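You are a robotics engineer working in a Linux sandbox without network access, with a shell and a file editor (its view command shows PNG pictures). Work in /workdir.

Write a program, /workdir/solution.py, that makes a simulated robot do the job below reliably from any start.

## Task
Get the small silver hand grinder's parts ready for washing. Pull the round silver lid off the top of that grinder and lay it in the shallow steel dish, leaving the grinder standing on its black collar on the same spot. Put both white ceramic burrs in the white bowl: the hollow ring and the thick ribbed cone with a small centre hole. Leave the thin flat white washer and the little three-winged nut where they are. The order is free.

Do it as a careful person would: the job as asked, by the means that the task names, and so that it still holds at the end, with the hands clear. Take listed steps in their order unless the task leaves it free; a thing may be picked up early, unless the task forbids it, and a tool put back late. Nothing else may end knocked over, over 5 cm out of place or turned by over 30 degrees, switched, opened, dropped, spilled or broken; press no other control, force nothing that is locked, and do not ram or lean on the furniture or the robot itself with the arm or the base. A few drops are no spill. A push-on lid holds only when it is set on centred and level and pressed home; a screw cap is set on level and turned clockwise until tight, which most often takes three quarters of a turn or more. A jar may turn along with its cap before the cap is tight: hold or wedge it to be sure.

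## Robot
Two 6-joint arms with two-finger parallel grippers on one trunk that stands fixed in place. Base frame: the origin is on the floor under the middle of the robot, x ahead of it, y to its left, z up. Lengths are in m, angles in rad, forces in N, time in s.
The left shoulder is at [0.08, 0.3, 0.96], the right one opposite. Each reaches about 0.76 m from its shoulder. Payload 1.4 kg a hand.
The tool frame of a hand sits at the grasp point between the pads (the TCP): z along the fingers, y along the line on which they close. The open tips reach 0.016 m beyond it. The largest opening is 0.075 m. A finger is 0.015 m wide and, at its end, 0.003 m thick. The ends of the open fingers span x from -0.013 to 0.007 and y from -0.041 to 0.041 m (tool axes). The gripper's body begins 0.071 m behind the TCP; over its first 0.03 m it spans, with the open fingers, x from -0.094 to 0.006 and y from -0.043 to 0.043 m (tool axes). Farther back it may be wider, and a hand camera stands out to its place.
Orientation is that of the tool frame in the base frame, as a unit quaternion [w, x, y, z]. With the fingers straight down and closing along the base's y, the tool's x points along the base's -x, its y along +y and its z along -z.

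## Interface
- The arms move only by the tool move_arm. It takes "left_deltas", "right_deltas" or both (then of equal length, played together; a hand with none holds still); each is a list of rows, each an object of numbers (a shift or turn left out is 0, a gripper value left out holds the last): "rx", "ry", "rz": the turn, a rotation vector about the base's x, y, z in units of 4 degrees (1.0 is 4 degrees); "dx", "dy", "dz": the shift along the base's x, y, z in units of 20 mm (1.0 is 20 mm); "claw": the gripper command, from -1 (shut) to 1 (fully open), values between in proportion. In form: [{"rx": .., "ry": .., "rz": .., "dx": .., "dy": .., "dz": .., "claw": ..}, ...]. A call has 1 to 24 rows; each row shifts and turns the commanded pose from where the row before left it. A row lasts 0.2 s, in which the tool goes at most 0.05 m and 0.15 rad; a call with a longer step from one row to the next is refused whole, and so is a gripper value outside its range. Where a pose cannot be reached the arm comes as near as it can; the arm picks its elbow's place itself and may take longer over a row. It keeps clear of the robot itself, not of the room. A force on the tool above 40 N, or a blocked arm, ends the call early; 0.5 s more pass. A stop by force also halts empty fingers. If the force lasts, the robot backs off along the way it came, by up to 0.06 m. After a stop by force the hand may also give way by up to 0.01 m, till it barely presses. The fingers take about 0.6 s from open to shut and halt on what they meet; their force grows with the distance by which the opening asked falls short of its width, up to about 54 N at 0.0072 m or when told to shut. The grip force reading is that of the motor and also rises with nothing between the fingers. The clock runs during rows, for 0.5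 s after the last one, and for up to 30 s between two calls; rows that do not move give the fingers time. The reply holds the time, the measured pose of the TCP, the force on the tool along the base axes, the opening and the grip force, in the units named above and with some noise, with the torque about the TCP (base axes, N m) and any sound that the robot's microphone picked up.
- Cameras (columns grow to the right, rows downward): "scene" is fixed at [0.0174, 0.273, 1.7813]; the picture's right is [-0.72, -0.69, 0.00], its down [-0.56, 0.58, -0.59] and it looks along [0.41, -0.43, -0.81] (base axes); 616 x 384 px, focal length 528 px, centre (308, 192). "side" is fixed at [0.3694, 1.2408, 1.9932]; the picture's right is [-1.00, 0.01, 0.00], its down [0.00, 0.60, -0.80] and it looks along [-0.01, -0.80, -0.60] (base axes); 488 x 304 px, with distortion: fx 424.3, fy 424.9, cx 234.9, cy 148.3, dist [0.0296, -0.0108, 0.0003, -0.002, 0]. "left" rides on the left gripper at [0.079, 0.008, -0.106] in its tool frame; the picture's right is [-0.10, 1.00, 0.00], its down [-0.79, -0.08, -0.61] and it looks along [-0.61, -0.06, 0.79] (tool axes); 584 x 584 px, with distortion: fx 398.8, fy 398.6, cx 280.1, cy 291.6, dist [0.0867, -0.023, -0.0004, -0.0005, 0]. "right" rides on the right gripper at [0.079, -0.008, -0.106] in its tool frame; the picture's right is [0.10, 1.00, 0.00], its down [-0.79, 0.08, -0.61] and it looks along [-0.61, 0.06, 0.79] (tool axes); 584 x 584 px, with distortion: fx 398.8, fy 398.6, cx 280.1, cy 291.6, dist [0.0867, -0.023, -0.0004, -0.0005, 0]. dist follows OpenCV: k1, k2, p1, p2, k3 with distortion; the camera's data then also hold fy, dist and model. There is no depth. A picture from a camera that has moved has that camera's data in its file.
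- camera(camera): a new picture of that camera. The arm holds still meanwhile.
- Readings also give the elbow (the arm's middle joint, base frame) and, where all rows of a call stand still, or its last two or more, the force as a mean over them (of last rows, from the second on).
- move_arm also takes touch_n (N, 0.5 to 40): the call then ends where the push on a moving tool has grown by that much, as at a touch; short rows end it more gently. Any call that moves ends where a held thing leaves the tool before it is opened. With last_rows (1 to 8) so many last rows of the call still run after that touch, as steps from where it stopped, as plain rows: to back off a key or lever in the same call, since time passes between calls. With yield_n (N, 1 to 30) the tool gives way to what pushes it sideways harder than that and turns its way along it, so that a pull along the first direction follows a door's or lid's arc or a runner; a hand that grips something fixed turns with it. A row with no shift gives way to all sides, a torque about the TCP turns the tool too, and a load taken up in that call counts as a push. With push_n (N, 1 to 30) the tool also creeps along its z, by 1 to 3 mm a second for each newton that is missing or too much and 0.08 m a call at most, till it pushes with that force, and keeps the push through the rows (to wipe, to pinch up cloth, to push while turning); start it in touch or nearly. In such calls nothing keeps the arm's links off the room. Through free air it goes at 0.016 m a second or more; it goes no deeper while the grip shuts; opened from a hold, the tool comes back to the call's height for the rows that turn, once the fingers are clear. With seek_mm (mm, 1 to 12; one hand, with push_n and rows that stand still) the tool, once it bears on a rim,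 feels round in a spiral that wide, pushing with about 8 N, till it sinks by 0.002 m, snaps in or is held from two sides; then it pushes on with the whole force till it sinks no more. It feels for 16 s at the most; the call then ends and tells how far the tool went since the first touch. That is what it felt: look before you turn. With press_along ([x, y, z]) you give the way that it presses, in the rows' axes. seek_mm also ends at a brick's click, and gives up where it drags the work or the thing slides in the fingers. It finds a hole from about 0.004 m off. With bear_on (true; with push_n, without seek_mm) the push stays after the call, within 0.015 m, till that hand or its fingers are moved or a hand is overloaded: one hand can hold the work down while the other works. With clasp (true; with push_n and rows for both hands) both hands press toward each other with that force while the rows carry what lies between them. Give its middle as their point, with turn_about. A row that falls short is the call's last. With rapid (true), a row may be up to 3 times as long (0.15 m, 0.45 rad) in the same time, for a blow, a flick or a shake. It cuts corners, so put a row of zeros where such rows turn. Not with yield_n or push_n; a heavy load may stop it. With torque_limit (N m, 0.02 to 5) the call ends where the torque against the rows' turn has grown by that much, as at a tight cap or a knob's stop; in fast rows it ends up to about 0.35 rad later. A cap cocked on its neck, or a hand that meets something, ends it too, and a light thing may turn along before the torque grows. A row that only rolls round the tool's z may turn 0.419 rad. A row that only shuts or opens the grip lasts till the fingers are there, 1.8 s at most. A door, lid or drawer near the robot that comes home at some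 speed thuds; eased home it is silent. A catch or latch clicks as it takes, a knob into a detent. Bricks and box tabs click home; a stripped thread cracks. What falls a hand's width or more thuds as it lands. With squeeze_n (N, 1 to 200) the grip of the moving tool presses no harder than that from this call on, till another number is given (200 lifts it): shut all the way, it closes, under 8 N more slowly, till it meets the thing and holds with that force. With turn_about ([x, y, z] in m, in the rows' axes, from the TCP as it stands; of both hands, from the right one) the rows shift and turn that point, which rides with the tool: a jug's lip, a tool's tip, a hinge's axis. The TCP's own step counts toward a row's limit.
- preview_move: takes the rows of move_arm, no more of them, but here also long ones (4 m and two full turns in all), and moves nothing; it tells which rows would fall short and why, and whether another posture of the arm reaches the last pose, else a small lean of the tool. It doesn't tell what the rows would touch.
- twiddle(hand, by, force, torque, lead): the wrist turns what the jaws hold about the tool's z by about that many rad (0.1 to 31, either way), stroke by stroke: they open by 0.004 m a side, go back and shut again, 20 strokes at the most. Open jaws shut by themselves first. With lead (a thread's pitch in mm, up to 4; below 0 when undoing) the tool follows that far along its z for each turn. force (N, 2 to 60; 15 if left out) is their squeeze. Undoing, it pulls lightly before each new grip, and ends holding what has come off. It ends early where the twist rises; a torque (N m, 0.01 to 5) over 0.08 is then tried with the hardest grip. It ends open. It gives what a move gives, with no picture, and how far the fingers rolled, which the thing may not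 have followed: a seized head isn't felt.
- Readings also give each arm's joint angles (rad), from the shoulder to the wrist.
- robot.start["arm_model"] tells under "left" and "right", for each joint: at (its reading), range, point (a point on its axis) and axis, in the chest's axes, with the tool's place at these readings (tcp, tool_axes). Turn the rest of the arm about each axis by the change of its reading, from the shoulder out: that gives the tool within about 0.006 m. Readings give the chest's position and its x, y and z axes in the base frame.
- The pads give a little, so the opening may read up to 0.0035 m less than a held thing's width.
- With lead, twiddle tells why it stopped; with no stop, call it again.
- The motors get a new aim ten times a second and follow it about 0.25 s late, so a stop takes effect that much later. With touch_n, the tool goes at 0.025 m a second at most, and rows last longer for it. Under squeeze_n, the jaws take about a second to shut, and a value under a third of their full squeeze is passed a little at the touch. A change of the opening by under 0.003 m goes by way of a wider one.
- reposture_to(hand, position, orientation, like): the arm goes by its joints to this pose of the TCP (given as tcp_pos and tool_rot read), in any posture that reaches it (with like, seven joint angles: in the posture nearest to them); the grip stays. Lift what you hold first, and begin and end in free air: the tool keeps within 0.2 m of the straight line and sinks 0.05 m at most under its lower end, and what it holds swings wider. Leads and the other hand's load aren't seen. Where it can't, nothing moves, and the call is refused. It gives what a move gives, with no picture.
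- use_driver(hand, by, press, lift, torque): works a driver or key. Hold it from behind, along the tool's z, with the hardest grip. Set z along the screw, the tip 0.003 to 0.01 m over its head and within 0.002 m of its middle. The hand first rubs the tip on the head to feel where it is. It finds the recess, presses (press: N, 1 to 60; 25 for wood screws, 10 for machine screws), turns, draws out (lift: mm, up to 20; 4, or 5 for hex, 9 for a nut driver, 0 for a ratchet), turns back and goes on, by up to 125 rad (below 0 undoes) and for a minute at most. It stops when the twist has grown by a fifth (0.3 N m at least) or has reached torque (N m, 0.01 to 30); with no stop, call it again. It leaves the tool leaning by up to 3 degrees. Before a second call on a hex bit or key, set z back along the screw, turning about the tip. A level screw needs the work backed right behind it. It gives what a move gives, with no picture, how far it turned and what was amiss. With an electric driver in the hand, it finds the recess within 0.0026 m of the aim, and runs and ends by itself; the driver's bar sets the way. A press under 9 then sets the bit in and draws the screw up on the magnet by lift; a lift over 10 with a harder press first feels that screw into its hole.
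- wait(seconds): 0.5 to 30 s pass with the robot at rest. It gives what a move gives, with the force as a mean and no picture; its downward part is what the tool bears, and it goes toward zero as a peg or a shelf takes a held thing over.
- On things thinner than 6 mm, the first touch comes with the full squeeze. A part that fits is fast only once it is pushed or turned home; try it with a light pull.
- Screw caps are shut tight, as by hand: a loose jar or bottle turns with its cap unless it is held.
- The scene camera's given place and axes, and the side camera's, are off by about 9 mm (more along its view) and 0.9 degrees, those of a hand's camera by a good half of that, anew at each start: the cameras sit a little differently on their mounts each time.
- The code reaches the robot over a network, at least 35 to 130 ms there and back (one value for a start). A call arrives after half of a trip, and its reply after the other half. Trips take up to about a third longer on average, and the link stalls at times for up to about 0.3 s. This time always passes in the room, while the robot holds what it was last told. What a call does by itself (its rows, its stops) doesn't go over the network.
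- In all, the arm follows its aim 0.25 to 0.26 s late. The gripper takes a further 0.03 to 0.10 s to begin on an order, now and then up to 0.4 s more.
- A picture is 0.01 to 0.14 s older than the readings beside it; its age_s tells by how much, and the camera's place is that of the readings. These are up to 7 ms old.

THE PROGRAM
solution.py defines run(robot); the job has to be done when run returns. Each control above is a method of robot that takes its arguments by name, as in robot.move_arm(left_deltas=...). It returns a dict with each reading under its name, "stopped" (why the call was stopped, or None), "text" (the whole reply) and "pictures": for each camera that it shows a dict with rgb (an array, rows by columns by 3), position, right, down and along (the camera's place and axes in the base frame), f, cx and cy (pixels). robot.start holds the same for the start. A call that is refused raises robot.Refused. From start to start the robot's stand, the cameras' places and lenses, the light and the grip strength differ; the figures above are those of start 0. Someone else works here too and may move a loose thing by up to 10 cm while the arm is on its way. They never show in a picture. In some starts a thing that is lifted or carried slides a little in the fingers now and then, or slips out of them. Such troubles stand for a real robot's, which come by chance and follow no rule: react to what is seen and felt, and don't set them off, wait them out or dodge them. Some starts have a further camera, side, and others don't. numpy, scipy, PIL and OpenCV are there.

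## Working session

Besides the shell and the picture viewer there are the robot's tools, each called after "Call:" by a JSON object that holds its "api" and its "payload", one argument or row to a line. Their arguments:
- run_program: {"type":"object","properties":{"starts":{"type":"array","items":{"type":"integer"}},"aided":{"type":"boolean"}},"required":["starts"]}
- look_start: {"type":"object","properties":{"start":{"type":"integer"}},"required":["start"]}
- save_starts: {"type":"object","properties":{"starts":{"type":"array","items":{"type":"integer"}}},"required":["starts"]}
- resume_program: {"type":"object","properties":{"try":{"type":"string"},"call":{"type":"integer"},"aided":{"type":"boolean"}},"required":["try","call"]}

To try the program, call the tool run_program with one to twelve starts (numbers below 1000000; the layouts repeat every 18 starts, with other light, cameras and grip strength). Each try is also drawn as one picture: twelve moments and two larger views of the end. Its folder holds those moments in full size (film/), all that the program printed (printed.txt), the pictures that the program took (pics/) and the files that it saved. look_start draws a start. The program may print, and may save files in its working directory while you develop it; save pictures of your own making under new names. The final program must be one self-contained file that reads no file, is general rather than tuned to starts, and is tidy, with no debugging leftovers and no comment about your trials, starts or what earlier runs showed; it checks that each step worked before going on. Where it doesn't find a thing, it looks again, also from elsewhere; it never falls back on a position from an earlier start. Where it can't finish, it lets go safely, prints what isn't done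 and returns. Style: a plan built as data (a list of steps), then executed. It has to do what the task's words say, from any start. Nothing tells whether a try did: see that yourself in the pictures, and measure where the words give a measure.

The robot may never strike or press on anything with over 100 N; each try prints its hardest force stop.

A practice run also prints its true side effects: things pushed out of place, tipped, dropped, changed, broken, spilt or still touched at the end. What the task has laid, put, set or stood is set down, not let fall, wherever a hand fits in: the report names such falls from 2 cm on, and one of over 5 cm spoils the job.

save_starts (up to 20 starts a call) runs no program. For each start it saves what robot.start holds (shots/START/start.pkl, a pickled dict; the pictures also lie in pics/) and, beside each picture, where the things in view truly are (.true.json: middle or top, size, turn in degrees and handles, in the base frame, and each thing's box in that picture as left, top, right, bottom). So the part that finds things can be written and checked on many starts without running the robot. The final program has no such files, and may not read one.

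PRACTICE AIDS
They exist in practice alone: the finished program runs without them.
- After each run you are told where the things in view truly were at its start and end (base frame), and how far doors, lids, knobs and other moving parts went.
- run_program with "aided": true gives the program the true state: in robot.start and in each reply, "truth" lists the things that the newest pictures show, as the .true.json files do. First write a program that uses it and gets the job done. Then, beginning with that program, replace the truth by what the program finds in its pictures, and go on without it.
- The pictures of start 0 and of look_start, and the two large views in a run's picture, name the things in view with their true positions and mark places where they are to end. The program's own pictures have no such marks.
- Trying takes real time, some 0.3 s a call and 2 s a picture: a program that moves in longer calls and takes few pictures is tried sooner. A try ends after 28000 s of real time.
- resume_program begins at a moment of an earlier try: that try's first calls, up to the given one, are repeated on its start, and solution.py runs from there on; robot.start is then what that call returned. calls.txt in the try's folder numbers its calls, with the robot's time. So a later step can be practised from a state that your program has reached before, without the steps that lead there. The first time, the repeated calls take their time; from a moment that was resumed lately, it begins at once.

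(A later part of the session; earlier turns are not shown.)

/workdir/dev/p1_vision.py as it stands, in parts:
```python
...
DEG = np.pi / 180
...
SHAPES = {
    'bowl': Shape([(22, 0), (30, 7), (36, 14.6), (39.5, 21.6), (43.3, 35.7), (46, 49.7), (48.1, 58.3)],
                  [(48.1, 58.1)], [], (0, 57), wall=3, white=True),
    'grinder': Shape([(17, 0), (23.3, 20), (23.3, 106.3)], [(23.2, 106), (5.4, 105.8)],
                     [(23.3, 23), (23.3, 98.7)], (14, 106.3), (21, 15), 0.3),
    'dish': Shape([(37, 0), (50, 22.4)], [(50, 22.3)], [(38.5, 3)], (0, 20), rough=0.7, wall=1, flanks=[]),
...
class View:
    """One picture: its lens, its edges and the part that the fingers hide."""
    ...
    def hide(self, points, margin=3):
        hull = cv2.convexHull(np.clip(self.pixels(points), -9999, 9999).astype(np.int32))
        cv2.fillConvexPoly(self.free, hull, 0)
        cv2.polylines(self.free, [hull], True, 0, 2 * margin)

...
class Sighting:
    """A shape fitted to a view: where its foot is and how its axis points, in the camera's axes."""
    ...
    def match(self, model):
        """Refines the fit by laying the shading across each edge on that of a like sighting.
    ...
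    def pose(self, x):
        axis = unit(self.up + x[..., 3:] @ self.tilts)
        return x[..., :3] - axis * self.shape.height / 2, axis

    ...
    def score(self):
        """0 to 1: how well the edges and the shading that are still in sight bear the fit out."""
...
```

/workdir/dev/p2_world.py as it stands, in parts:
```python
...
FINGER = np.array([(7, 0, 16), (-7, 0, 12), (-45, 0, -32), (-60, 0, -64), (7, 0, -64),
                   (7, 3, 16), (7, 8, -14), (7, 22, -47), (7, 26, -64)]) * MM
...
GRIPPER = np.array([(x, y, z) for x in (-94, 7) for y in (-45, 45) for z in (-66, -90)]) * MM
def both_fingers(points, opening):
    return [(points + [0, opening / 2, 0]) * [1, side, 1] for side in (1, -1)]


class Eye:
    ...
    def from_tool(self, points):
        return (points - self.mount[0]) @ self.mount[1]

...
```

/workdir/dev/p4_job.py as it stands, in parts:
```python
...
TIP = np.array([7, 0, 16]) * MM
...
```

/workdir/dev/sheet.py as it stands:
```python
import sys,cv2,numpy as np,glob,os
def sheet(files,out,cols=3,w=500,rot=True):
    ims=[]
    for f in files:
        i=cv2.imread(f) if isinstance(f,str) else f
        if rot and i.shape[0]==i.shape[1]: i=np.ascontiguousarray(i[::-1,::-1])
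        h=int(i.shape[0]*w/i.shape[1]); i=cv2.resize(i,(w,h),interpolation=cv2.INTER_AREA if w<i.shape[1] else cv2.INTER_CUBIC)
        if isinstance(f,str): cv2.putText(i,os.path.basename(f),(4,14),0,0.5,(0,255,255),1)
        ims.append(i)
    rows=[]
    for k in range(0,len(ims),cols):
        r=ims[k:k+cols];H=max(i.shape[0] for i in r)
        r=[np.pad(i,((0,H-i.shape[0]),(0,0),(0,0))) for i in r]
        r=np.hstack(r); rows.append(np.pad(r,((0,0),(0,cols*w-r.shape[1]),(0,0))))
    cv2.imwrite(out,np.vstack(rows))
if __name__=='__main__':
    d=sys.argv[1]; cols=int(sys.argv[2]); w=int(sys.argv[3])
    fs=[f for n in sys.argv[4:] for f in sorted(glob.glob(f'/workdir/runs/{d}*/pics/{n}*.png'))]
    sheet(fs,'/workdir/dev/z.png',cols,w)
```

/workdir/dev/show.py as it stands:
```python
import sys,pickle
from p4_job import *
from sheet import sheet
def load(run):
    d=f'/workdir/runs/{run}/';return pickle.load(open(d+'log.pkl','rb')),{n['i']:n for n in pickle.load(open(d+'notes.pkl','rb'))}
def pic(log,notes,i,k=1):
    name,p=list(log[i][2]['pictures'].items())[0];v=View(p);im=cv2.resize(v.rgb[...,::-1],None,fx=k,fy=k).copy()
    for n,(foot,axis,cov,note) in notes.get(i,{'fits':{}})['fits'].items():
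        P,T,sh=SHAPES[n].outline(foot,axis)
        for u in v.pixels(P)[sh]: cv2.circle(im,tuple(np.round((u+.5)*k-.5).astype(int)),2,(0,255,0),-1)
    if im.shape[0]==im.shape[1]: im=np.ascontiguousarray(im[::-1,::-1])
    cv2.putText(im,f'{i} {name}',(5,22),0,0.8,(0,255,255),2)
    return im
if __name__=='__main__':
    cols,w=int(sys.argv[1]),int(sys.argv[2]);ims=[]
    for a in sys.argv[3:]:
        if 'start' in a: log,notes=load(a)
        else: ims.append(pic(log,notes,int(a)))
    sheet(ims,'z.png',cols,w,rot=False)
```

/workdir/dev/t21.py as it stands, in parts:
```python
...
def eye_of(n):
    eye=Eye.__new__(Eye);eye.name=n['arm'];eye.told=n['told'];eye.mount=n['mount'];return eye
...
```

```bash
cd /workdir/dev; python3 show.py 4 400 028_start30 118 123 126 128 132 187 192 195 028_start36 69 75 81 103; python3 - <<'E'
import pickle
log=pickle.load(open('/workdir/runs/028_start30/log.pkl','rb'))
for i in (147,148,149,150,176,208,209,210):
    t=log[i][2]['text'];print(i,log[i][0],log[i][2]['stopped'],[l for l in t.split('\n') if 'sound' in l.lower() or 'pop' in l or 'heard' in l or 'microph' in l],log[i][2]['right_gripper_width'],log[i][2]['right_gripper_force'])
for i in (123,128,132,187,192,195,215):
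    print(i,[(t['name'][-11:],t['centre'],t['tilt']) for t in log[i][2].get('truth',[]) if t['name'].endswith(('coffee grinder','grinder lid'))])
E
```

```text
147 move_arm None [] 0.046 52.8
148 move_arm None [] 0.046 53.3
149 move_arm None ['heard: pop'] 0.046 52.8
150 move_arm None [] 0.046 52.8
176 move_arm None ['heard: thud'] 0.0605 0.1
208 move_arm None [] 0.0455 53.0
209 move_arm None [] 0.0455 53.3
210 move_arm stopped in row 3 (right hand): the held thing left the tool; the commanded pose is now the measured one [] 0.0 40.7
123 [('fee grinder', [0.406, -0.091, 0.965], 5), ('grinder lid', [0.407, -0.095, 1.004], 5)]
128 [('fee grinder', [0.406, -0.091, 0.964], 5), ('grinder lid', [0.407, -0.094, 1.003], 5)]
132 [('fee grinder', [0.407, -0.088, 0.962], 6), ('grinder lid', [0.408, -0.091, 1.002], 6)]
187 [('fee grinder', [0.41, -0.094, 0.975], 4)]
192 [('fee grinder', [0.41, -0.094, 0.976], 4)]
195 [('fee grinder', [0.411, -0.093, 0.976], 4)]
215 [('fee grinder', [0.409, -0.095, 0.99], 4)]
```

View /workdir/dev/z.png

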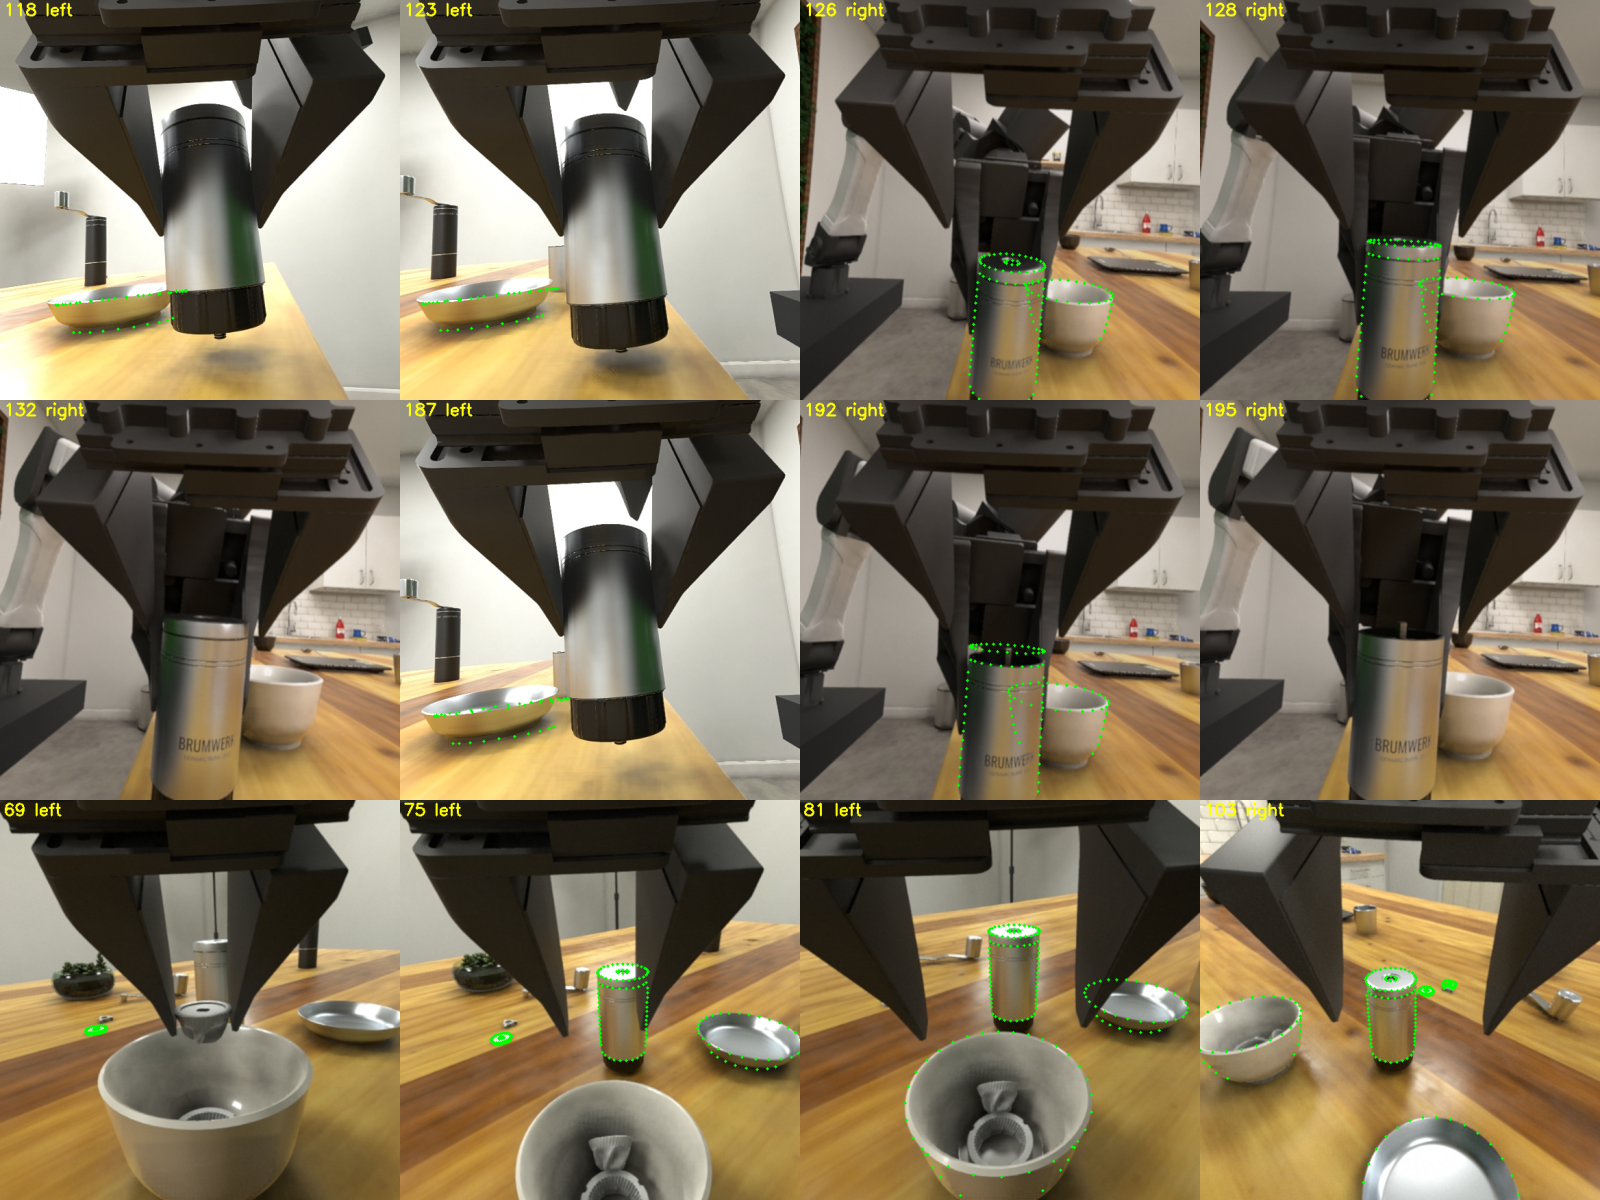

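```bash
cd /workdir/dev; cat t29.py; cat t28.py; python3 t28.py 028; python3 t29.py 028 2>&1 | tail -20
```

```text
import re,glob,pickle,sys
from t21 import *
from sheet import sheet
ims=[]
for d in sorted(sum([glob.glob('/workdir/runs/'+p+'*') for p in sys.argv[1:]],[])):
    L=[l for l in open(d+'/trace.txt') if re.match(r'\s*\d+\s+pull -?\d',l) or 'grasp lid' in l]
    groups=[]
    for l in L:
        if 'grasp' in l: groups.append([int(l.split()[0])])
        else: groups[-1].append([float(x) for x in re.findall(r'-?\d+\.?\d*',l)]+['True' in l])
    log,notes=load(d[14:])
    for g in groups:
        if len(g)<3: continue
        i=g[0]-1;n=[n for k,n in notes.items() if k<i and n['arm']=='right' and 'grinder' in n['fits']][-1]
        eye=eye_of(n);v=View(log[i][2]['pictures']['right']);v0=View(log[n['i']][2]['pictures']['right'])
        for part in both_fingers(FINGER,0.061)+[GRIPPER]: v.hide(eye.from_tool(part))
        p0,a0=eye.pose(v0,n['error']);p1,a1=eye.pose(v,n['error']);foot,axis=n['fits']['grinder'][:2]
        foot,axis=(p0+a0@foot-p1)@a1,(a0@axis)@a1
        f=Sighting(v,SHAPES['grinder'],foot,axis)
        def tips(foot,axis):
            t=np.array([eye.from_tool(p) for p in both_fingers(TIP,0.047)])
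            return np.round((t-foot)@axis*1e3,1)
        top=(f.foot+f.axis*0.102)@eye.mount[1].T+eye.mount[0]
        print(d[14:],'steps',len(g)-1,'open',log[g[0]][2]['right_gripper_width'],'pred',tips(foot,axis),'fit %.2f'%f.score(),tips(f.foot,f.axis),'lid in tool',np.round(top*1e3,1))
import re,glob,pickle,sys
from t21 import *
for d in sorted(sum([glob.glob('/workdir/runs/'+p+'*') for p in sys.argv[1:]],[])):
    L=[l for l in open(d+'/trace.txt') if re.match(r'\s*\d+\s+pull -?\d',l) or 'grasp lid' in l]
    groups=[]
    for l in L:
        if 'grasp' in l: groups.append([int(l.split()[0])])
        else: groups[-1].append([float(x) for x in re.findall(r'-?\d+\.?\d*',l)]+['True' in l])
    log=pickle.load(open(d+'/log.pkl','rb'));st=log[0][2]
    lk=Linkage(st['arm_model']['right'],np.array(st['chest position']),np.array(st['chest axes']))
    for g in groups:
        if len(g)<3: continue
        a=Arm.__new__(Arm);a.links=lk;a.name='right';a.error=np.zeros(6);a.note(log[g[0]][2])
        hs=np.arange(0,0.3,0.01);sl=a.slack(shifted(a.read,np.outer(hs,UP)))
        pre=[r for r in g[1:] if r[1]<9][-1];last=g[-1]
        print(d[14:],'steps',len(g)-1,'holder',pre[2:5],'F',pre[16],pre[19],'parted',pre[1],last[1],'pop',[i+1 for i,r in enumerate(g[1:]) if r[-1]],'after',last[4:8],'reach',hs[(sl>0).argmin()],'pitch',round(np.arccos(-a.read[2,2])/DEG),'grip',log[g[0]][2]['right_gripper_force'])
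028_start26 steps 4 holder [-0.5, 0.0, 0.5] F -1.5 -0.8 parted 6.3 16.6 pop [] after [1.5, -0.1, -0.0, -0.4] reach 0.15 pitch 54 grip 55.4
028_start27 steps 6 holder [-0.2, -4.4, 7.9] F -5.7 -1.5 parted 1.4 21.6 pop [5] after [6.1, 0.8, -0.2, 0.5] reach 0.15 pitch 56 grip 59.7
028_start28 steps 5 holder [-0.8, -3.6, 6.2] F -5.4 -0.8 parted 0.6 26.1 pop [4] after [0.3, 0.7, 0.1, 0.4] reach 0.15 pitch 55 grip 57.4
028_start29 steps 5 holder [-2.0, -2.9, 4.7] F -5.9 -0.5 parted 1.0 23.2 pop [5] after [0.3, 1.3, -0.9, -0.1] reach 0.13 pitch 54 grip 55.4
028_start30 steps 20 holder [11.0, -21.2, 61.0] F -13.3 7.0 parted 6.2 6.2 pop [8] after [61.0, -0.5, -0.4, 0.2] reach 0.17 pitch 55 grip 53.2
028_start30 steps 6 holder [1.1, -4.0, 15.9] F -5.6 -1.1 parted 1.3 1.3 pop [] after [15.9, -0.4, -0.4, 0.1] reach 0.14 pitch 54 grip 53.1
028_start31 steps 5 holder [0.8, -2.4, 6.5] F -5.9 0.3 parted 0.9 17.6 pop [5] after [4.0, 0.7, -0.7, -0.2] reach 0.08 pitch 54 grip 50.5
028_start32 steps 16 holder [8.2, -12.1, 46.8] F -6.5 4.4 parted 5.4 28.2 pop [14] after [37.9, 1.3, -0.9, -0.6] reach 0.14 pitch 55 grip 56.0
028_start33 steps 15 holder [2.9, -11.3, 40.1] F -11.2 4.4 parted 4.6 59.6 pop [3] after [18.3, 3.4, 2.5, 1.6] reach 0.13 pitch 54 grip 59.8
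028_start34 steps 6 holder [1.2, -3.2, 8.7] F -4.1 -0.4 parted 1.1 29.5 pop [5] after [0.9, 1.1, -0.3, 0.3] reach 0.13 pitch 56 grip 57.1
028_start35 steps 6 holder [0.9, -4.8, 9.4] F -5.8 -0.6 parted 1.4 19.7 pop [6] after [4.3, 1.3, -0.5, 0.5] reach 0.15 pitch 56 grip 55.2
028_start36 steps 5 holder [-1.2, -3.5, 4.4] F -6.0 -0.6 parted 0.7 20.7 pop [5] after [-0.7, 1.0, -1.0, 0.7] reach 0.13 pitch 57 grip 53.7
028_start37 steps 4 holder [-0.9, -0.2, 0.2] F -1.0 -0.4 parted 8.8 21.7 pop [2] after [0.4, -0.1, -0.1, -0.3] reach 0.12 pitch 55 grip 56.8
028_start26 steps 4 open 0.0455 pred [97.7 97.5] fit 0.87 [97.5 97.4] lid in tool [ 6.2 -1.   9.3]
028_start27 steps 6 open 0.046 pred [ 97.6 100.9] fit 0.67 [ 97.7 102. ] lid in tool [ 7.3 -2.6 12.2]
028_start28 steps 5 open 0.0454 pred [97.6 98. ] fit 0.75 [97.6 97.8] lid in tool [ 5.8  0.2 10.2]
028_start29 steps 5 open 0.0452 pred [97.5 97.7] fit 0.84 [97.9 98.2] lid in tool [ 7.3 -0.9  8.8]
028_start30 steps 20 open 0.046 pred [97.7 97.8] fit 0.63 [98.5 98.7] lid in tool [ 4.1 -1.2 14.1]
028_start30 steps 6 open 0.0455 pred [99.1 99. ] fit 0.44 [98.9 98.8] lid in tool [ 5.3  0.8 13.1]
028_start31 steps 5 open 0.0455 pred [98.9 99.6] fit 0.77 [98.6 99.3] lid in tool [ 5.5 -0.9 12.9]
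028_start32 steps 16 open 0.046 pred [98.3 98.1] fit 0.78 [97.6 97.6] lid in tool [5.9 0.3 9.7]
028_start33 steps 15 open 0.0458 pred [97.9 97.8] fit 0.74 [97.1 96.8] lid in tool [ 4.3  0.8 10.9]
028_start34 steps 6 open 0.0456 pred [98.3 99.6] fit 0.85 [ 99.  100.2] lid in tool [ 6.3 -0.1 12.7]
028_start35 steps 6 open 0.0452 pred [98. 98.] fit 0.74 [98.4 98.9] lid in tool [ 6.6 -1.1 10.7]
028_start36 steps 5 open 0.0456 pred [99.2 99.3] fit 0.74 [100.  100.4] lid in tool [ 7.3 -1.4 12.3]
028_start37 steps 4 open 0.0454 pred [97.5 98.2] fit 0.73 [97.4 98.2] lid in tool [ 6.1  0.5 10.2]
```

```bash
cd /workdir; cp solution.py dev/sol_keep.py; cat > solution.py <<'E'
import numpy as np, cv2
def run(robot):
    for cam in ('right','left','scene'):
        r=robot.camera(camera=cam)
        cv2.imwrite(f'q_{cam}.png', r['pictures'][cam]['rgb'][...,::-1])
        print(cam,[(t['name'][-11:],t['centre'],t['tilt']) for t in r.get('truth',[]) if t['name'].endswith(('coffee grinder','grinder lid'))])
E
for s in 32 33; do grep "pull -\?[0-9]\|pull room\|grasp lid\|look r" runs/028_start$s/trace.txt | awk '$1>80' | cut -c1-170; done; head -3 runs/028_start30/calls.txt; sed -n '172,177p' runs/028_start30/calls.txt | cut -c1-100
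```

```text
 99    pull room 9.1
102 look r 1.7 2.9 -5.9 -0.0 5.9 -0.5 | bowl 0.49/2 (-0 2) grin 0.55/4* (-2 17) t63
102    pull room 1.4
104 look r 0.2 2.4 -9.5 0.4 6.4 -1.4 | grin 0.64/8 (-2 10) bowl 0.63/10 (-0 2) t64
108   grasp lid 0.046
110   pull 0.2 [ 0.1 -0.6  0.9 -0.3 -0.1  0. ] [ 0.3 -0.5  1.2 -0.2  0.  -0.1] [-3.9  0.1 -3.9] [-0.9 -1.1  0.7] 0.046 False
112   pull 0.5 [ 0.3 -2.   3.  -0.7  0.  -0.1] [ 0.3 -0.9  3.6 -0.7  0.2 -0.1] [-4.8 -0.2 -4.6] [-2.3  0.4 -0.5] 0.046 False
114   pull 1.0 [ 1.2 -3.4  7.1 -0.9 -0.1 -0.3] [ 1.6 -2.2  8.3 -0.9 -0.  -0.2] [-4.5 -0.5 -4.4] [-2.1  1.7 -0.8] 0.046 False
116   pull 1.2 [ 0.9 -3.6  7.4 -0.9  0.  -0.3] [ 2.7 -3.5  8.9 -0.9  0.2 -0.3] [-4.1  0.7 -5.1] [-2.4  0.  -0.7] 0.046 False
118   pull 1.6 [ 1.2 -4.4  9.7 -0.4  0.  -0.2] [ 3.7 -3.9 11.5 -1.1  0.2 -0.2] [-4.7  0.7 -6.9] [-0.9 -0.5  0.1] 0.046 False
120   pull 2.1 [ 1.4 -5.3 11.1 -0.3 -0.2 -0.1] [ 4.4 -4.7 13.4 -1.  -0.  -0.3] [-5.4  0.9 -7.1] [-0.4 -0.3 -0.2] 0.046 False
122   pull 2.2 [ 2.8 -6.2 15.3 -0.6 -0.5  0.1] [ 5.8 -5.9 17.8 -0.8 -0.3 -0.1] [-0.4  2.  -5.8] [ 2.2 -0.7  1.8] 0.046 False
124   pull 2.6 [ 3.4 -6.5 20.6 -0.6 -0.2  0.3] [ 7.  -5.9 23.4 -0.6 -0.   0.3] [ 0.3  1.4 -5.2] [0.3 0.8 1.3] 0.046 False
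126   pull 2.7 [ 4.2 -7.  24.2 -0.5 -0.3  0.3] [ 7.3 -7.  27.1 -0.5 -0.2  0. ] [ 1.9  1.8 -6.4] [-1.   0.6  2.8] 0.046 False
128   pull 2.8 [ 5.3 -8.2 29.2 -0.6 -0.6 -0. ] [ 8.7 -7.5 32.2 -0.5 -0.4  0. ] [ -7.5   0.3 -12.3] [ 1.6 -1.1  3.6] 0.046 False
130   pull 3.3 [ 5.9 -8.7 33.6 -0.5 -0.3 -0.1] [ 8.9 -8.3 37.1 -0.6 -0.1 -0.1] [-3.3  1.3 -9.9] [-1.5 -0.5  4.2] 0.046 False
132   pull 3.5 [ 6.5 -9.9 35.7 -0.8 -0.6 -0.2] [ 9.6 -9.1 39.5 -0.7 -0.3 -0.3] [-4.4  0.5 -9.6] [-1.3  1.1  4.9] 0.046 False
134   pull 3.8 [  7.7 -10.9  40.9  -0.8  -0.6  -0. ] [ 10.6 -10.1  45.   -0.7  -0.2  -0.2] [ -4.5   1.9 -11.6] [-0.3  0.3  5.4] 0.046 False
136   pull 4.3 [  8.8 -12.4  45.2  -0.9  -1.5  -0.5] [ 11.1 -11.3  49.9  -0.8   0.6  -0.3] [ -5.1   1.8 -10.5] [-0.9  0.9  5.3] 0.0458 True
138   pull 5.4 [  8.2 -12.1  46.8  -0.   -1.   -0.7] [ 10.8 -11.4  52.4  -0.6   1.   -0.5] [ 3.5  0.4 -6.5] [-2.6  1.9  4.4] 0.046 False
140   pull 28.2 [  8.1 -10.9  37.9   1.3  -0.9  -0.6] [ 7.8 -8.  65.8  2.   1.2  0.1] [-0.1  0.  -6. ] [-0.2  0.8  2.7] 0.0454 False
146 look r 5.2 -1.1 -21.1 -0.5 5.5 -0.5 | cup 0.79/2 (-2 2) dish 0.75/3 (-0 2) wash 0.73/10 (-7 -7) t65
148 look r 6.6 -1.9 -21.2 -0.7 6.1 -0.4 | dish 0.81/0 (-0 3) wash 0.78/2 (-15 -12) t66
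154 look r 2.0 -2.5 -13.6 -0.8 5.8 -0.3 | dish 0.96/5 (-0 3) t67
157 look r 1.1 -0.3 -11.9 -0.3 5.9 0.3 | dish 0.94/1 (-0 3) cup 0.77/3 (-1 3) wash 0.71/2 (-3 1) bowl 0.44/12 (-0 3) t68
126    pull room 7.3
129 look r 2.9 0.6 -0.6 1.0 3.6 -2.2 | grin 0.74/1* (5 -3) t70
129    pull room 12.7
131 look r 2.8 -0.8 -1.9 1.3 3.9 -2.2 | grin 0.70/1 (5 -1) t71
138   grasp lid 0.0458
140   pull 0.1 [-0.2 -0.2  0.3 -0.1  0.1  0. ] [ 0.  -0.5  0.4 -0.   0.2  0. ] [-5.  -0.4 -3.3] [-3.9  1.7 -0.9] 0.0458 False
142   pull 0.6 [-0.2 -1.4  3.1 -0.7  0.2 -0. ] [ 0.2 -1.6  4.  -0.6  0.3 -0.2] [-4.6  0.  -4.9] [-3.4  0.4 -0.9] 0.0458 False
144   pull 0.7 [-1.1 -2.2  5.7 -0.4  0.4 -0.3] [ 0.1 -1.9  6.6 -0.9  0.8 -0.2] [-5.4  0.1 -5.5] [-2.8  1.  -1. ] 0.0458 True
146   pull 1.1 [-0.9 -2.4  6.4 -0.5  0.2 -0.5] [ 0.7 -2.9  7.7 -1.   0.7 -0.3] [-4.2  0.7 -6.3] [-2.1  0.6 -0.6] 0.0458 False
148   pull 1.6 [-0.7 -3.3  7.9 -0.4 -0.1 -0.4] [ 1.5 -3.7  9.7 -0.9  0.5 -0.3] [-3.2  0.6 -5. ] [-1.7  1.4  0. ] 0.0458 False
150   pull 1.6 [-0.2 -4.6  9.8 -0.7 -0.4 -0.4] [ 1.6 -4.8 11.7 -1.   0.3 -0.2] [-3.9 -0.1 -7.5] [0.8 0.8 0.2] 0.0458 False
152   pull 2.2 [ 0.3 -6.3 12.3 -0.8 -0.9 -0.4] [ 1.7 -6.2 14.9 -0.8  0.3 -0.1] [-4.2  1.5 -8.7] [ 0.4 -0.3  1.2] 0.0458 False
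154   pull 2.1 [ 0.7 -7.  17.9 -0.7 -1.  -0.4] [ 1.5 -7.2 20.3 -0.4  0.1 -0.1] [-5.3  0.1 -9.2] [-0.5  1.4  2.1] 0.0458 False
156   pull 2.8 [-0.1 -7.4 23.2 -0.5 -0.6 -0.4] [ 0.6 -7.3 26.2 -0.4  0.5 -0.2] [-5.   0.1 -8.7] [-1.5  1.4  2.1] 0.0458 False
158   pull 3.0 [ 1.5 -8.2 29.2 -0.3 -1.2 -0.3] [ 1.4 -7.6 32.4 -0.6 -0.  -0.1] [-5.4 -0.3 -8.6] [-1.5  1.9  2.9] 0.0458 False
160   pull 3.4 [ 1.2 -9.  30.6 -0.6 -0.9 -0.3] [ 1.1 -8.1 34.2 -0.7  0.2 -0. ] [-6.1 -0.9 -9.8] [-2.7  1.4  1.4] 0.0458 False
162   pull 4.2 [ 2.  -9.8 34.6 -0.3 -0.5 -0.3] [ 2.6 -9.4 39.  -0.7  0.4 -0.3] [-6.  -1.3 -9.1] [-1.9  2.5  2.5] 0.0458 False
164   pull 4.4 [  2.3 -10.5  35.9  -0.6  -0.5  -0.2] [ 2.8 -9.9 40.5 -0.7  0.5 -0.4] [ -5.3  -0.6 -11.8] [-1.   1.1  3.9] 0.0458 False
166   pull 4.6 [  2.9 -11.3  40.1  -0.6  -0.5  -0.1] [  3.  -11.3  44.9  -0.5   0.4  -0.3] [ -5.    0.2 -11.2] [-2.5  1.9  4.4] 0.0458 False
168   pull 59.6 [ 2.8 -4.5 18.3  3.4  2.5  1.6] [ 2.1 -2.9 76.9  3.7 -3.2  1. ] [-0.9 -0.2 -3.5] [-0.6 -0.2  1.6] 0.0453 False
174 look r 3.2 -2.6 -1.5 3.1 2.7 -1.7 | cup 0.51/1 (1 0) wash 0.52/15 (-19 -27) t73
177 look r 3.4 0.3 -2.4 3.4 1.7 -0.7 | cup 0.75/1 (2 -0) dish 0.81/2* (0 0) bowl 0.64/9 (0 1) t74
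180 look r 0.6 -0.6 -2.2 2.5 1.9 -0.7 | dish 0.84/0 (-0 0) wash 0.80/1 (-18 -15) cup 0.34/0 (2 -0) t75
182 look r 0.9 -0.5 -3.0 2.7 1.4 -0.6 | dish 0.69/0 (-0 -0) wash 0.71/9 (-12 -14) t76
188 look r 0.8 -1.1 -2.2 2.4 1.3 -0.6 | dish 0.91/0 (0 0) wash 0.70/2 (-7 -0) t77
191 look r 1.5 1.5 0.2 2.7 2.1 -0.7 | dish 0.93/0 (-0 0) cup 0.80/2 (2 -0) wash 0.56/0 (-8 1) bowl 0.46/8 (0 1) t78
1 2.9 s move_arm
2 3.9 s move_arm
3 3.9 s camera
172 291.4 s move_arm
173 292.6 s move_arm
174 293.6 s wait
175 297.4 s move_arm
176 298.7 s move_arm
177 300.8 s wait
```

Call:
{"api": "resume_program", "payload": {
  "try": "028_start30",
  "call": 173,
  "aided": true
}}

```text
start 30: the program ran to its end; ended at 293 s after 3 calls; force stops 0; side effects: grinder was pushed out of place; grinder is still touched; grinder lid is still touched; picture: runs/029_start30/film.png
truly, at the start (base frame, m): small coffee grinder middle [0.58, -0.07, 0.961], turned 90.0 degrees; small grinder cone burr middle [0.59, 0.05, 0.908], turned 90.0 degrees; white cupping bowl middle [0.48, 0.03, 0.929], turned 90.0 degrees; small grinder ring burr middle [0.55, 0.13, 0.907], turned 90.0 degrees; small grinder catch cup middle [0.465, -0.296, 0.926], turned 90.0 degrees; steel parts dish middle [0.51, -0.19, 0.912], turned 90.0 degrees; small grinder shaft middle [0.58, -0.07, 0.945], turned to -0.0 degrees (shut 0.0, open 360.0); dark roast jar middle [0.45, -0.64, 0.947], turned 90.0 degrees; small grinder lid middle [0.58, -0.07, 1.0], turned 90.0 degrees; coffee press middle [0.49, 0.63, 0.986], turned 110.0 degrees; dark roast jar lid middle [0.45, -0.64, 0.996], turned 90.0 degrees; plunger middle [0.499, 0.605, 1.023], turned 110.0 degrees
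truly, at the end (base frame, m): small coffee grinder middle [0.418, -0.109, 1.025], turned 13.0 degrees; small grinder cone burr middle [0.479, 0.031, 0.915], turned 126.0 degrees; white cupping bowl middle [0.48, 0.03, 0.929], turned 90.0 degrees; small grinder ring burr middle [0.479, 0.032, 0.914], turned 140.0 degrees; small grinder lid middle [0.419, -0.112, 1.066], turned 13.0 degrees; small grinder shaft middle [0.417, -0.108, 1.009], turned to 0.0 degrees (shut 0.0, open 360.0); steel parts dish middle [0.51, -0.19, 0.912], turned 90.0 degrees; small grinder catch cup middle [0.465, -0.296, 0.926], turned 90.0 degrees; small grinder click washer middle [0.725, 0.008, 0.902], turned 105.0 degrees; small grinder adjustment nut middle [0.755, -0.012, 0.903], turned 130.0 degrees; small grinder crank knob middle [0.798, -0.169, 0.923], turned to -0.0 degrees (shut 0.0, open 360.0); small grinder crank handle middle [0.817, -0.121, 0.902], turned -112.0 degrees
truly, parts that move: small grinder shaft turns from 0 (shut) to 360 (open) degrees: -0 at the start, -0 to -0 on the way, 0 at the end; small grinder crank knob turns from 0 (shut) to 360 (open) degrees: -0 at the start, -0 to -0 on the way, -0 at the end
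right [('fee grinder', [0.418, -0.109, 1.025], 5), ('grinder lid', [0.419, -0.112, 1.066], 5)]
left [('fee grinder', [0.418, -0.109, 1.025], 5), ('grinder lid', [0.419, -0.112, 1.066], 5)]
scene [('fee grinder', [0.418, -0.109, 1.025], 5), ('grinder lid', [0.419, -0.112, 1.066], 5)]
```

```bash
cd /workdir/runs/029_start30; python3 -c "
import cv2,numpy as np
a=[cv2.imread(f'q_{c}.png')[::-1,::-1] for c in ('right','left')]
cv2.imwrite('/workdir/dev/z.png',np.hstack([cv2.resize(i[120:480,110:470],None,fx=2.2,fy=2.2,interpolation=cv2.INTER_CUBIC) for i in a]))"
```

```text
(no output)
```

View /workdir/dev/z.png

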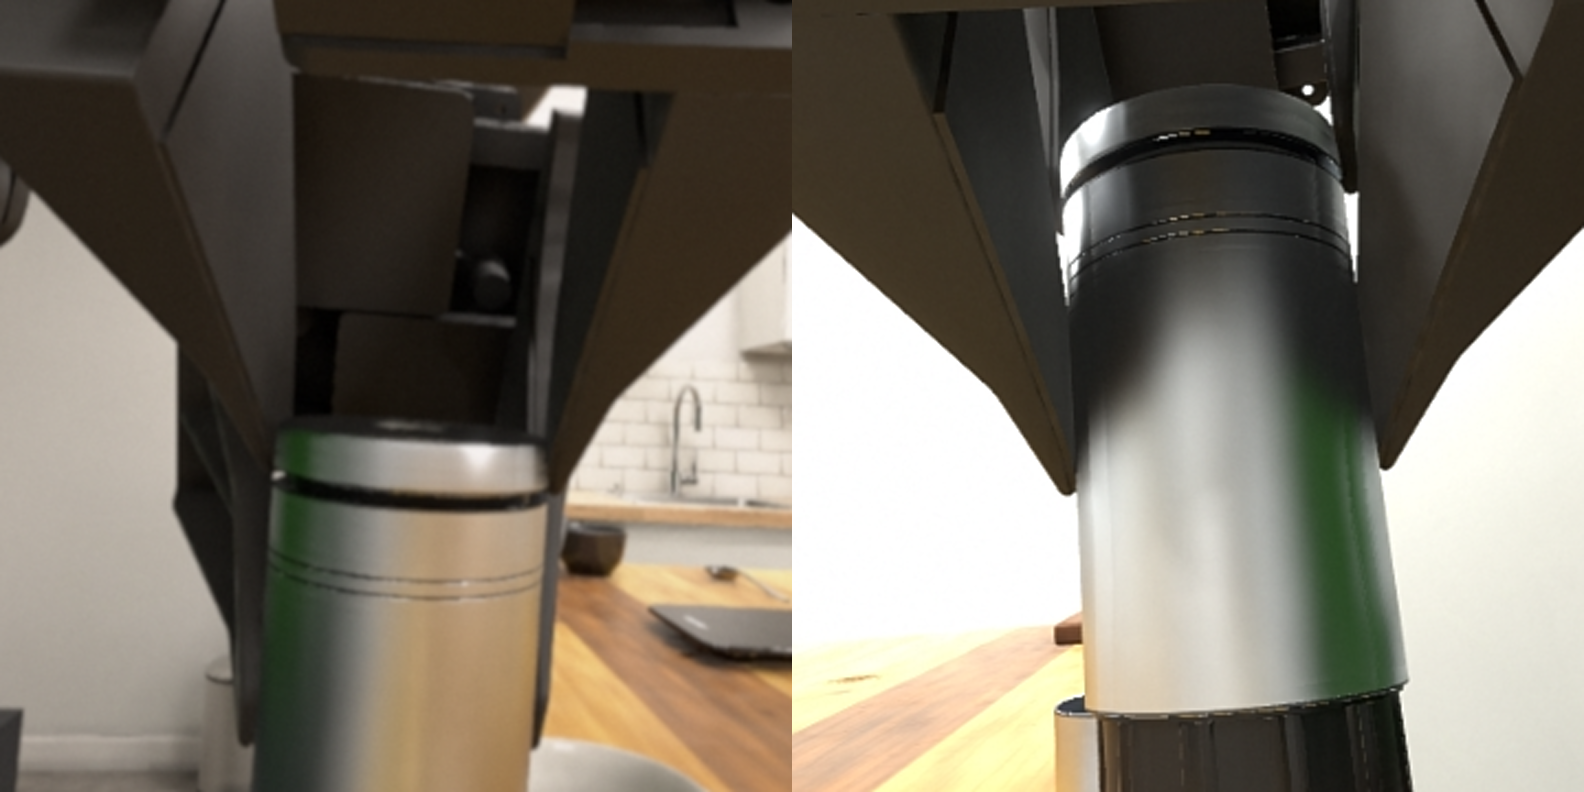

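```bash
cd /workdir/dev; cat > t35.py <<'E'
import pickle,sys,numpy as np
np.set_printoptions(precision=2,suppress=True,linewidth=200)
run,a,b=sys.argv[1],int(sys.argv[2]),int(sys.argv[3])
log=pickle.load(open(f'/workdir/runs/{run}/log.pkl','rb'))
for i in range(a,b+1,int(sys.argv[4]) if len(sys.argv)>4 else 2):
    r=log[i][2]
    print(i,log[i][0][:4],'L',np.array(r['left_wrist_force']),np.array(r['left_moment']),r['left_gripper_width'],'R',np.array(r['right_wrist_force']),np.array(r['right_moment']),r['right_gripper_width'],r['right_gripper_force'])
E
python3 t35.py 028_start30 131 177 4; echo; python3 t35.py 028_start33 136 168 4; echo; python3 t35.py 028_start35 100 116 2
```

```text
131 wait L [ 0.9 -0.1 -0.1] [0.04 0.02 0.02] 0.046 R [ 0.3 -1.7  2.1] [0.08 0.09 0.04] 0.061 0.1
135 move L [0.5 0.2 0.6] [0.08 0.08 0.01] 0.046 R [-2.2 -1.7 -1.8] [ 0.13 -0.11  0.09] 0.046 53.0
139 move L [-2.5  3.  -1.3] [-0.07  0.09 -0.05] 0.046 R [-3.1 -0.4 -4.6] [-0.04 -0.19  0.03] 0.046 52.9
143 move L [-3.   2.8 -1.4] [-0.04  0.21 -0.15] 0.046 R [-2.3 -0.6 -5.2] [-0.12 -0.29  0.02] 0.046 52.8
147 move L [-1.9  2.5  0.4] [-0.01  0.29 -0.1 ] 0.046 R [-2.9  0.1 -6.2] [-0.21 -0.34 -0.03] 0.046 52.8
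151 move L [-3.9  4.2  1.3] [-0.1   0.18 -0.07] 0.046 R [-3.4 -0.6 -7.9] [-0.14 -0.29 -0.05] 0.046 53.0
155 move L [-4.   3.1  2.5] [-0.15  0.01 -0.11] 0.046 R [-4.  -0.7 -8.3] [-0.06 -0.16  0.02] 0.0457 51.9
159 move L [-5.5  4.4  2.6] [-0.19 -0.08 -0.12] 0.046 R [ -3.7  -0.6 -10.3] [-0.19 -0.06 -0.01] 0.0457 51.9
163 move L [-2.8  2.7  4.3] [-0.23 -0.07 -0.18] 0.046 R [-0.1 -2.  -8.1] [-0.19 -0.11  0.11] 0.0457 52.6
167 move L [-3.9  3.7  4.4] [-0.22 -0.04 -0.16] 0.046 R [ 0.7 -1.5 -8.6] [-0.3  -0.19  0.  ] 0.0457 52.4
171 move L [-3.8  3.9  5.8] [-0.23 -0.06 -0.12] 0.046 R [ -3.6  -1.  -13.1] [-0.21 -0.21 -0.02] 0.0457 52.2
175 move L [-0.1  0.2  0.9] [-0.07  0.02 -0.04] 0.046 R [-2.2  0.1 -2.5] [-0.02  0.01  0.  ] 0.0455 49.9

136 wait L [-3.9  1.6 -1.7] [ 0.   -0.03  0.04] 0.046 R [-0.3 -0.6  0. ] [0.02 0.   0.04] 0.061 0.1
140 move L [-3.9  1.7 -0.9] [ 0.08 -0.03  0.04] 0.046 R [-5.  -0.4 -3.3] [ 0.07 -0.08  0.04] 0.0458 58.7
144 move L [-2.8  1.  -1. ] [-0.01  0.16  0.04] 0.046 R [-5.4  0.1 -5.5] [ 0.  -0.2  0. ] 0.0458 59.2
148 move L [-1.7  1.4  0. ] [-0.02  0.27  0.  ] 0.046 R [-3.2  0.6 -5. ] [-0.12 -0.22 -0.09] 0.0458 58.8
152 move L [ 0.4 -0.3  1.2] [ 0.    0.31 -0.07] 0.046 R [-4.2  1.5 -8.7] [-0.2  -0.31 -0.04] 0.0458 59.2
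156 move L [-1.5  1.4  2.1] [-0.06  0.23 -0.19] 0.046 R [-5.   0.1 -8.7] [-0.13 -0.19  0.02] 0.0458 58.8
160 move L [-2.7  1.4  1.4] [ 0.    0.13 -0.21] 0.046 R [-6.1 -0.9 -9.8] [-0.07 -0.2   0.18] 0.0458 59.3
164 move L [-1.   1.1  3.9] [ 0.04  0.13 -0.23] 0.046 R [ -5.3  -0.6 -11.8] [-0.16 -0.28  0.15] 0.0458 58.9
168 move L [-0.6 -0.2  1.6] [-0.12 -0.04 -0.08] 0.046 R [-0.9 -0.2 -3.5] [-0.06 -0.05  0.04] 0.0453 57.1

100 wait L [-2.7  1.4 -1.6] [ 0.03 -0.01  0.07] 0.046 R [ 0.4 -0.5  1.6] [0.03 0.05 0.06] 0.061 0.1
102 move L [-3.7  0.9 -1.7] [-0.02 -0.04  0.09] 0.046 R [-1.  -0.7 -0.4] [0.06 0.07 0.01] 0.0452 55.2
104 move L [-2.2  1.  -1.7] [0.06 0.05 0.09] 0.046 R [-5.3  0.4 -3.1] [ 0.08 -0.14 -0.01] 0.0452 55.0
106 move L [-2.4  1.9 -1.5] [-0.16 -0.01  0.08] 0.046 R [-4.  -1.2 -2.9] [ 0.15 -0.12  0.02] 0.0452 55.2
108 move L [-1.1  0.5 -1.7] [-0.12  0.12  0.04] 0.046 R [-4.3 -0.5 -5.1] [ 0.06 -0.19 -0.09] 0.0452 54.9
110 move L [-2.   0.9 -0.8] [-0.03  0.19  0.03] 0.046 R [-4.3  0.9 -4.9] [-0.04 -0.24 -0.15] 0.0452 55.1
112 move L [-0.6 -0.1 -0.6] [-0.05  0.18  0.08] 0.046 R [-4.4  1.3 -5.8] [-0.07 -0.24 -0.17] 0.0452 55.4
114 move L [-0.8  1.2 -0.8] [-0.04 -0.02 -0.05] 0.046 R [-0.4  0.4 -2. ] [-0.08 -0.09 -0.02] 0.0452 55.3
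116 move L [ 0.7  1.1 -0.4] [-0.08 -0.01 -0.02] 0.046 R [-2.1 -0.6 -2.3] [ 0.01 -0.05  0.02] 0.0452 54.9
```

```bash
cd /workdir/dev; cat > t36.py <<'E'
import re,glob,pickle,sys
from t21 import *
rows=[]
for d in sorted(sum([glob.glob('/workdir/runs/'+p+'*') for p in sys.argv[1:]],[])):
    L=[l for l in open(d+'/trace.txt') if re.match(r'\s*\d+\s+pull -?\d',l) or 'grasp lid' in l]
    groups=[]
    for l in L:
        if 'grasp' in l: groups.append([int(l.split()[0])])
        else: groups[-1].append([float(x) for x in re.findall(r'-?\d+\.?\d*',l)]+['True' in l])
    log,notes=load(d[14:])
    for g in groups:
        if len(g)<3: continue
        try:
            i=g[0]-1;n=[n for k,n in notes.items() if k<i and n['arm']=='right' and 'grinder' in n['fits']][-1]
            eye=eye_of(n);v=View(log[i][2]['pictures']['right']);v0=View(log[n['i']][2]['pictures']['right'])
        except Exception as e: continue
        for part in both_fingers(FINGER,0.061)+[GRIPPER]: v.hide(eye.from_tool(part))
        p0,a0=eye.pose(v0,n['error']);p1,a1=eye.pose(v,n['error']);foot,axis=n['fits']['grinder'][:2]
        foot,axis=(p0+a0@foot-p1)@a1,(a0@axis)@a1
        f=Sighting(v,SHAPES['grinder'],foot,axis)
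        def he(foot,axis):
            F,A=eye.mount[0]+eye.mount[1]@foot,eye.mount[1]@axis
            h=(0.007-F[0])/A[0];return h*1e3,(F+h*A)[2]*1e3,np.mean([(p-F)@A for p in both_fingers(TIP,0.047)])*1e3,A[1]/DEG
        last=int(g[-1][0])
        rows.append((len(g)-1,d[14:],'open %.1f -> %.1f'%(log[g[0]][2]['right_gripper_width']*1e3,log[last+1][2]['right_gripper_width']*1e3),'N %.0f'%log[g[0]][2]['right_gripper_force'],'pred he %.1f z %.1f tips %.1f skew %.1f'%he(foot,axis),'| fit %.2f'%f.score(),'he %.1f z %.1f tips %.1f skew %.1f'%he(f.foot,f.axis),[k+1 for k,r in enumerate(g[1:]) if r[-1]]))
for r in sorted(rows): print(*r)
E
python3 t36.py 026 027 028; python3 - <<'E'
import pickle,numpy as np
log=pickle.load(open('/workdir/runs/028_start30/log.pkl','rb'))
for i in (133,173,174,175,176,177): r=log[i][2];print(i,r['left_tcp_pos'],r['right_tcp_pos'],np.round(np.subtract(r['right_tcp_pos'],r['left_tcp_pos'])*1e3,1),r['right_gripper_width'])
E
```

```text
3 026_start21 open 45.6 -> 45.6 N 54 pred he 101.8 z 8.6 tips 97.6 skew -0.1 | fit 0.77 he 101.0 z 10.1 tips 97.7 skew -0.1 []
3 027_start19 open 45.4 -> 45.4 N 57 pred he 101.0 z 10.5 tips 97.8 skew -0.6 | fit 0.89 he 100.7 z 11.7 tips 98.3 skew -0.6 [1]
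3 027_start24 open 45.6 -> 45.6 N 51 pred he 100.9 z 10.9 tips 97.9 skew -0.2 | fit 0.84 he 101.1 z 9.6 tips 97.3 skew -0.6 []
4 026_start20 open 46.0 -> 45.4 N 52 pred he 99.7 z 9.9 tips 96.4 skew 0.1 | fit 0.79 he 98.4 z 11.5 tips 96.1 skew 0.1 []
4 027_start25 open 45.4 -> 45.4 N 50 pred he 101.5 z 10.9 tips 98.6 skew 0.1 | fit 0.92 he 100.0 z 12.3 tips 97.9 skew -0.2 []
4 028_start26 open 45.5 -> 45.5 N 55 pred he 100.9 z 10.1 tips 97.6 skew 0.2 | fit 0.87 he 101.0 z 9.9 tips 97.4 skew 0.2 []
4 028_start37 open 45.4 -> 45.4 N 57 pred he 100.3 z 11.6 tips 97.9 skew -0.8 | fit 0.73 he 100.9 z 10.8 tips 97.8 skew -1.0 [2]
5 026_start24 open 45.8 -> 45.6 N 51 pred he 100.6 z 9.5 tips 96.8 skew 0.2 | fit 0.83 he 100.5 z 9.6 tips 96.7 skew -0.3 []
5 027_start20 open 45.6 -> 45.4 N 52 pred he 101.3 z 9.9 tips 97.8 skew -0.4 | fit 0.78 he 100.3 z 11.5 tips 97.7 skew -0.8 [3]
5 028_start28 open 45.4 -> 45.4 N 57 pred he 100.5 z 11.5 tips 97.8 skew -0.5 | fit 0.75 he 100.6 z 11.1 tips 97.7 skew -0.2 [4]
5 028_start29 open 45.2 -> 45.2 N 55 pred he 101.4 z 9.4 tips 97.6 skew -0.2 | fit 0.84 he 102.3 z 8.6 tips 98.0 skew -0.3 [5]
5 028_start31 open 45.5 -> 45.5 N 50 pred he 102.3 z 10.8 tips 99.3 skew -0.9 | fit 0.77 he 100.1 z 14.1 tips 99.0 skew -1.0 [5]
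5 028_start36 open 45.6 -> 45.6 N 54 pred he 102.1 z 10.8 tips 99.2 skew -0.2 | fit 0.74 he 102.3 z 12.1 tips 100.2 skew -0.5 [5]
6 028_start27 open 46.0 -> 45.6 N 60 pred he 103.0 z 9.8 tips 99.3 skew -4.0 | fit 0.67 he 102.4 z 11.9 tips 99.8 skew -5.2 [5]
6 028_start30 open 45.5 -> 45.5 N 53 pred he 101.3 z 12.1 tips 99.1 skew 0.1 | fit 0.44 he 99.9 z 14.3 tips 98.9 skew 0.1 []
6 028_start34 open 45.6 -> 45.4 N 57 pred he 101.4 z 11.6 tips 99.0 skew -1.6 | fit 0.85 he 101.1 z 13.2 tips 99.6 skew -1.5 [5]
6 028_start35 open 45.2 -> 45.2 N 55 pred he 100.8 z 10.9 tips 98.0 skew -0.0 | fit 0.74 he 101.5 z 11.0 tips 98.6 skew -0.5 [6]
8 026_start18 open 45.6 -> 45.4 N 54 pred he 99.9 z 10.9 tips 97.2 skew -0.9 | fit 0.70 he 98.2 z 14.5 tips 97.4 skew -0.9 [7]
10 026_start23 open 45.8 -> 45.4 N 58 pred he 100.3 z 8.5 tips 96.0 skew -0.3 | fit 0.79 he 99.6 z 7.5 tips 94.7 skew -0.2 []
12 026_start22 open 46.1 -> 45.4 N 53 pred he 99.3 z 10.0 tips 95.8 skew -0.2 | fit 0.75 he 99.4 z 10.6 tips 96.2 skew -0.1 [1]
13 026_start19 open 45.8 -> 45.4 N 57 pred he 99.7 z 8.8 tips 95.5 skew -0.3 | fit 0.88 he 99.8 z 9.3 tips 95.9 skew -0.4 [3]
15 028_start33 open 45.8 -> 45.3 N 60 pred he 101.3 z 10.0 tips 97.9 skew 0.1 | fit 0.74 he 98.8 z 12.6 tips 97.0 skew 0.4 [3]
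16 028_start32 open 46.0 -> 45.4 N 56 pred he 100.6 z 11.4 tips 98.2 skew 0.3 | fit 0.78 he 100.7 z 10.4 tips 97.6 skew -0.1 [14]
19 026_start25 open 45.9 -> 45.5 N 50 pred he 100.5 z 8.8 tips 96.4 skew 0.3 | fit 0.87 he 99.5 z 9.6 tips 95.8 skew 0.1 [4]
20 026_start18 open 46.2 -> 46.2 N 54 pred he 100.6 z 9.3 tips 96.8 skew 1.3 | fit 0.48 he 100.3 z 6.2 tips 94.4 skew 0.9 [20]
20 026_start20 open 46.0 -> 45.8 N 52 pred he 100.2 z 8.8 tips 96.0 skew -0.4 | fit 0.82 he 99.8 z 10.0 tips 96.3 skew -0.8 []
20 026_start20 open 46.2 -> 46.2 N 52 pred he 99.6 z 9.7 tips 96.0 skew 0.5 | fit 0.77 he 99.1 z 8.7 tips 94.8 skew 0.2 []
20 026_start23 open 45.8 -> 45.8 N 59 pred he 99.1 z 9.5 tips 95.4 skew 0.1 | fit 0.80 he 98.6 z 9.5 tips 94.9 skew 0.0 []
20 028_start30 open 46.0 -> 45.7 N 53 pred he 100.5 z 11.2 tips 97.7 skew -0.1 | fit 0.63 he 98.6 z 16.0 tips 98.6 skew -0.3 [8]
133 [0.4159, -0.0749, 0.9587] [0.4077, -0.0957, 1.0106] [ -8.2 -20.8  51.9] 0.046
173 [0.4269, -0.0961, 1.0197] [0.4182, -0.1163, 1.078] [ -8.7 -20.2  58.3] 0.0457
174 [0.4269, -0.0961, 1.0198] [0.4183, -0.1163, 1.0781] [ -8.6 -20.2  58.3] 0.0457
175 [0.419, -0.0815, 0.9711] [0.4182, -0.1143, 1.0706] [ -0.8 -32.8  99.5] 0.0455
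176 [0.4188, -0.0812, 0.9707] [0.4183, -0.1147, 1.0704] [ -0.5 -33.5  99.7] 0.0605
177 [0.4187, -0.0812, 0.9703] [0.4183, -0.1147, 1.0704] [ -0.4 -33.5 100.1] 0.0605
```

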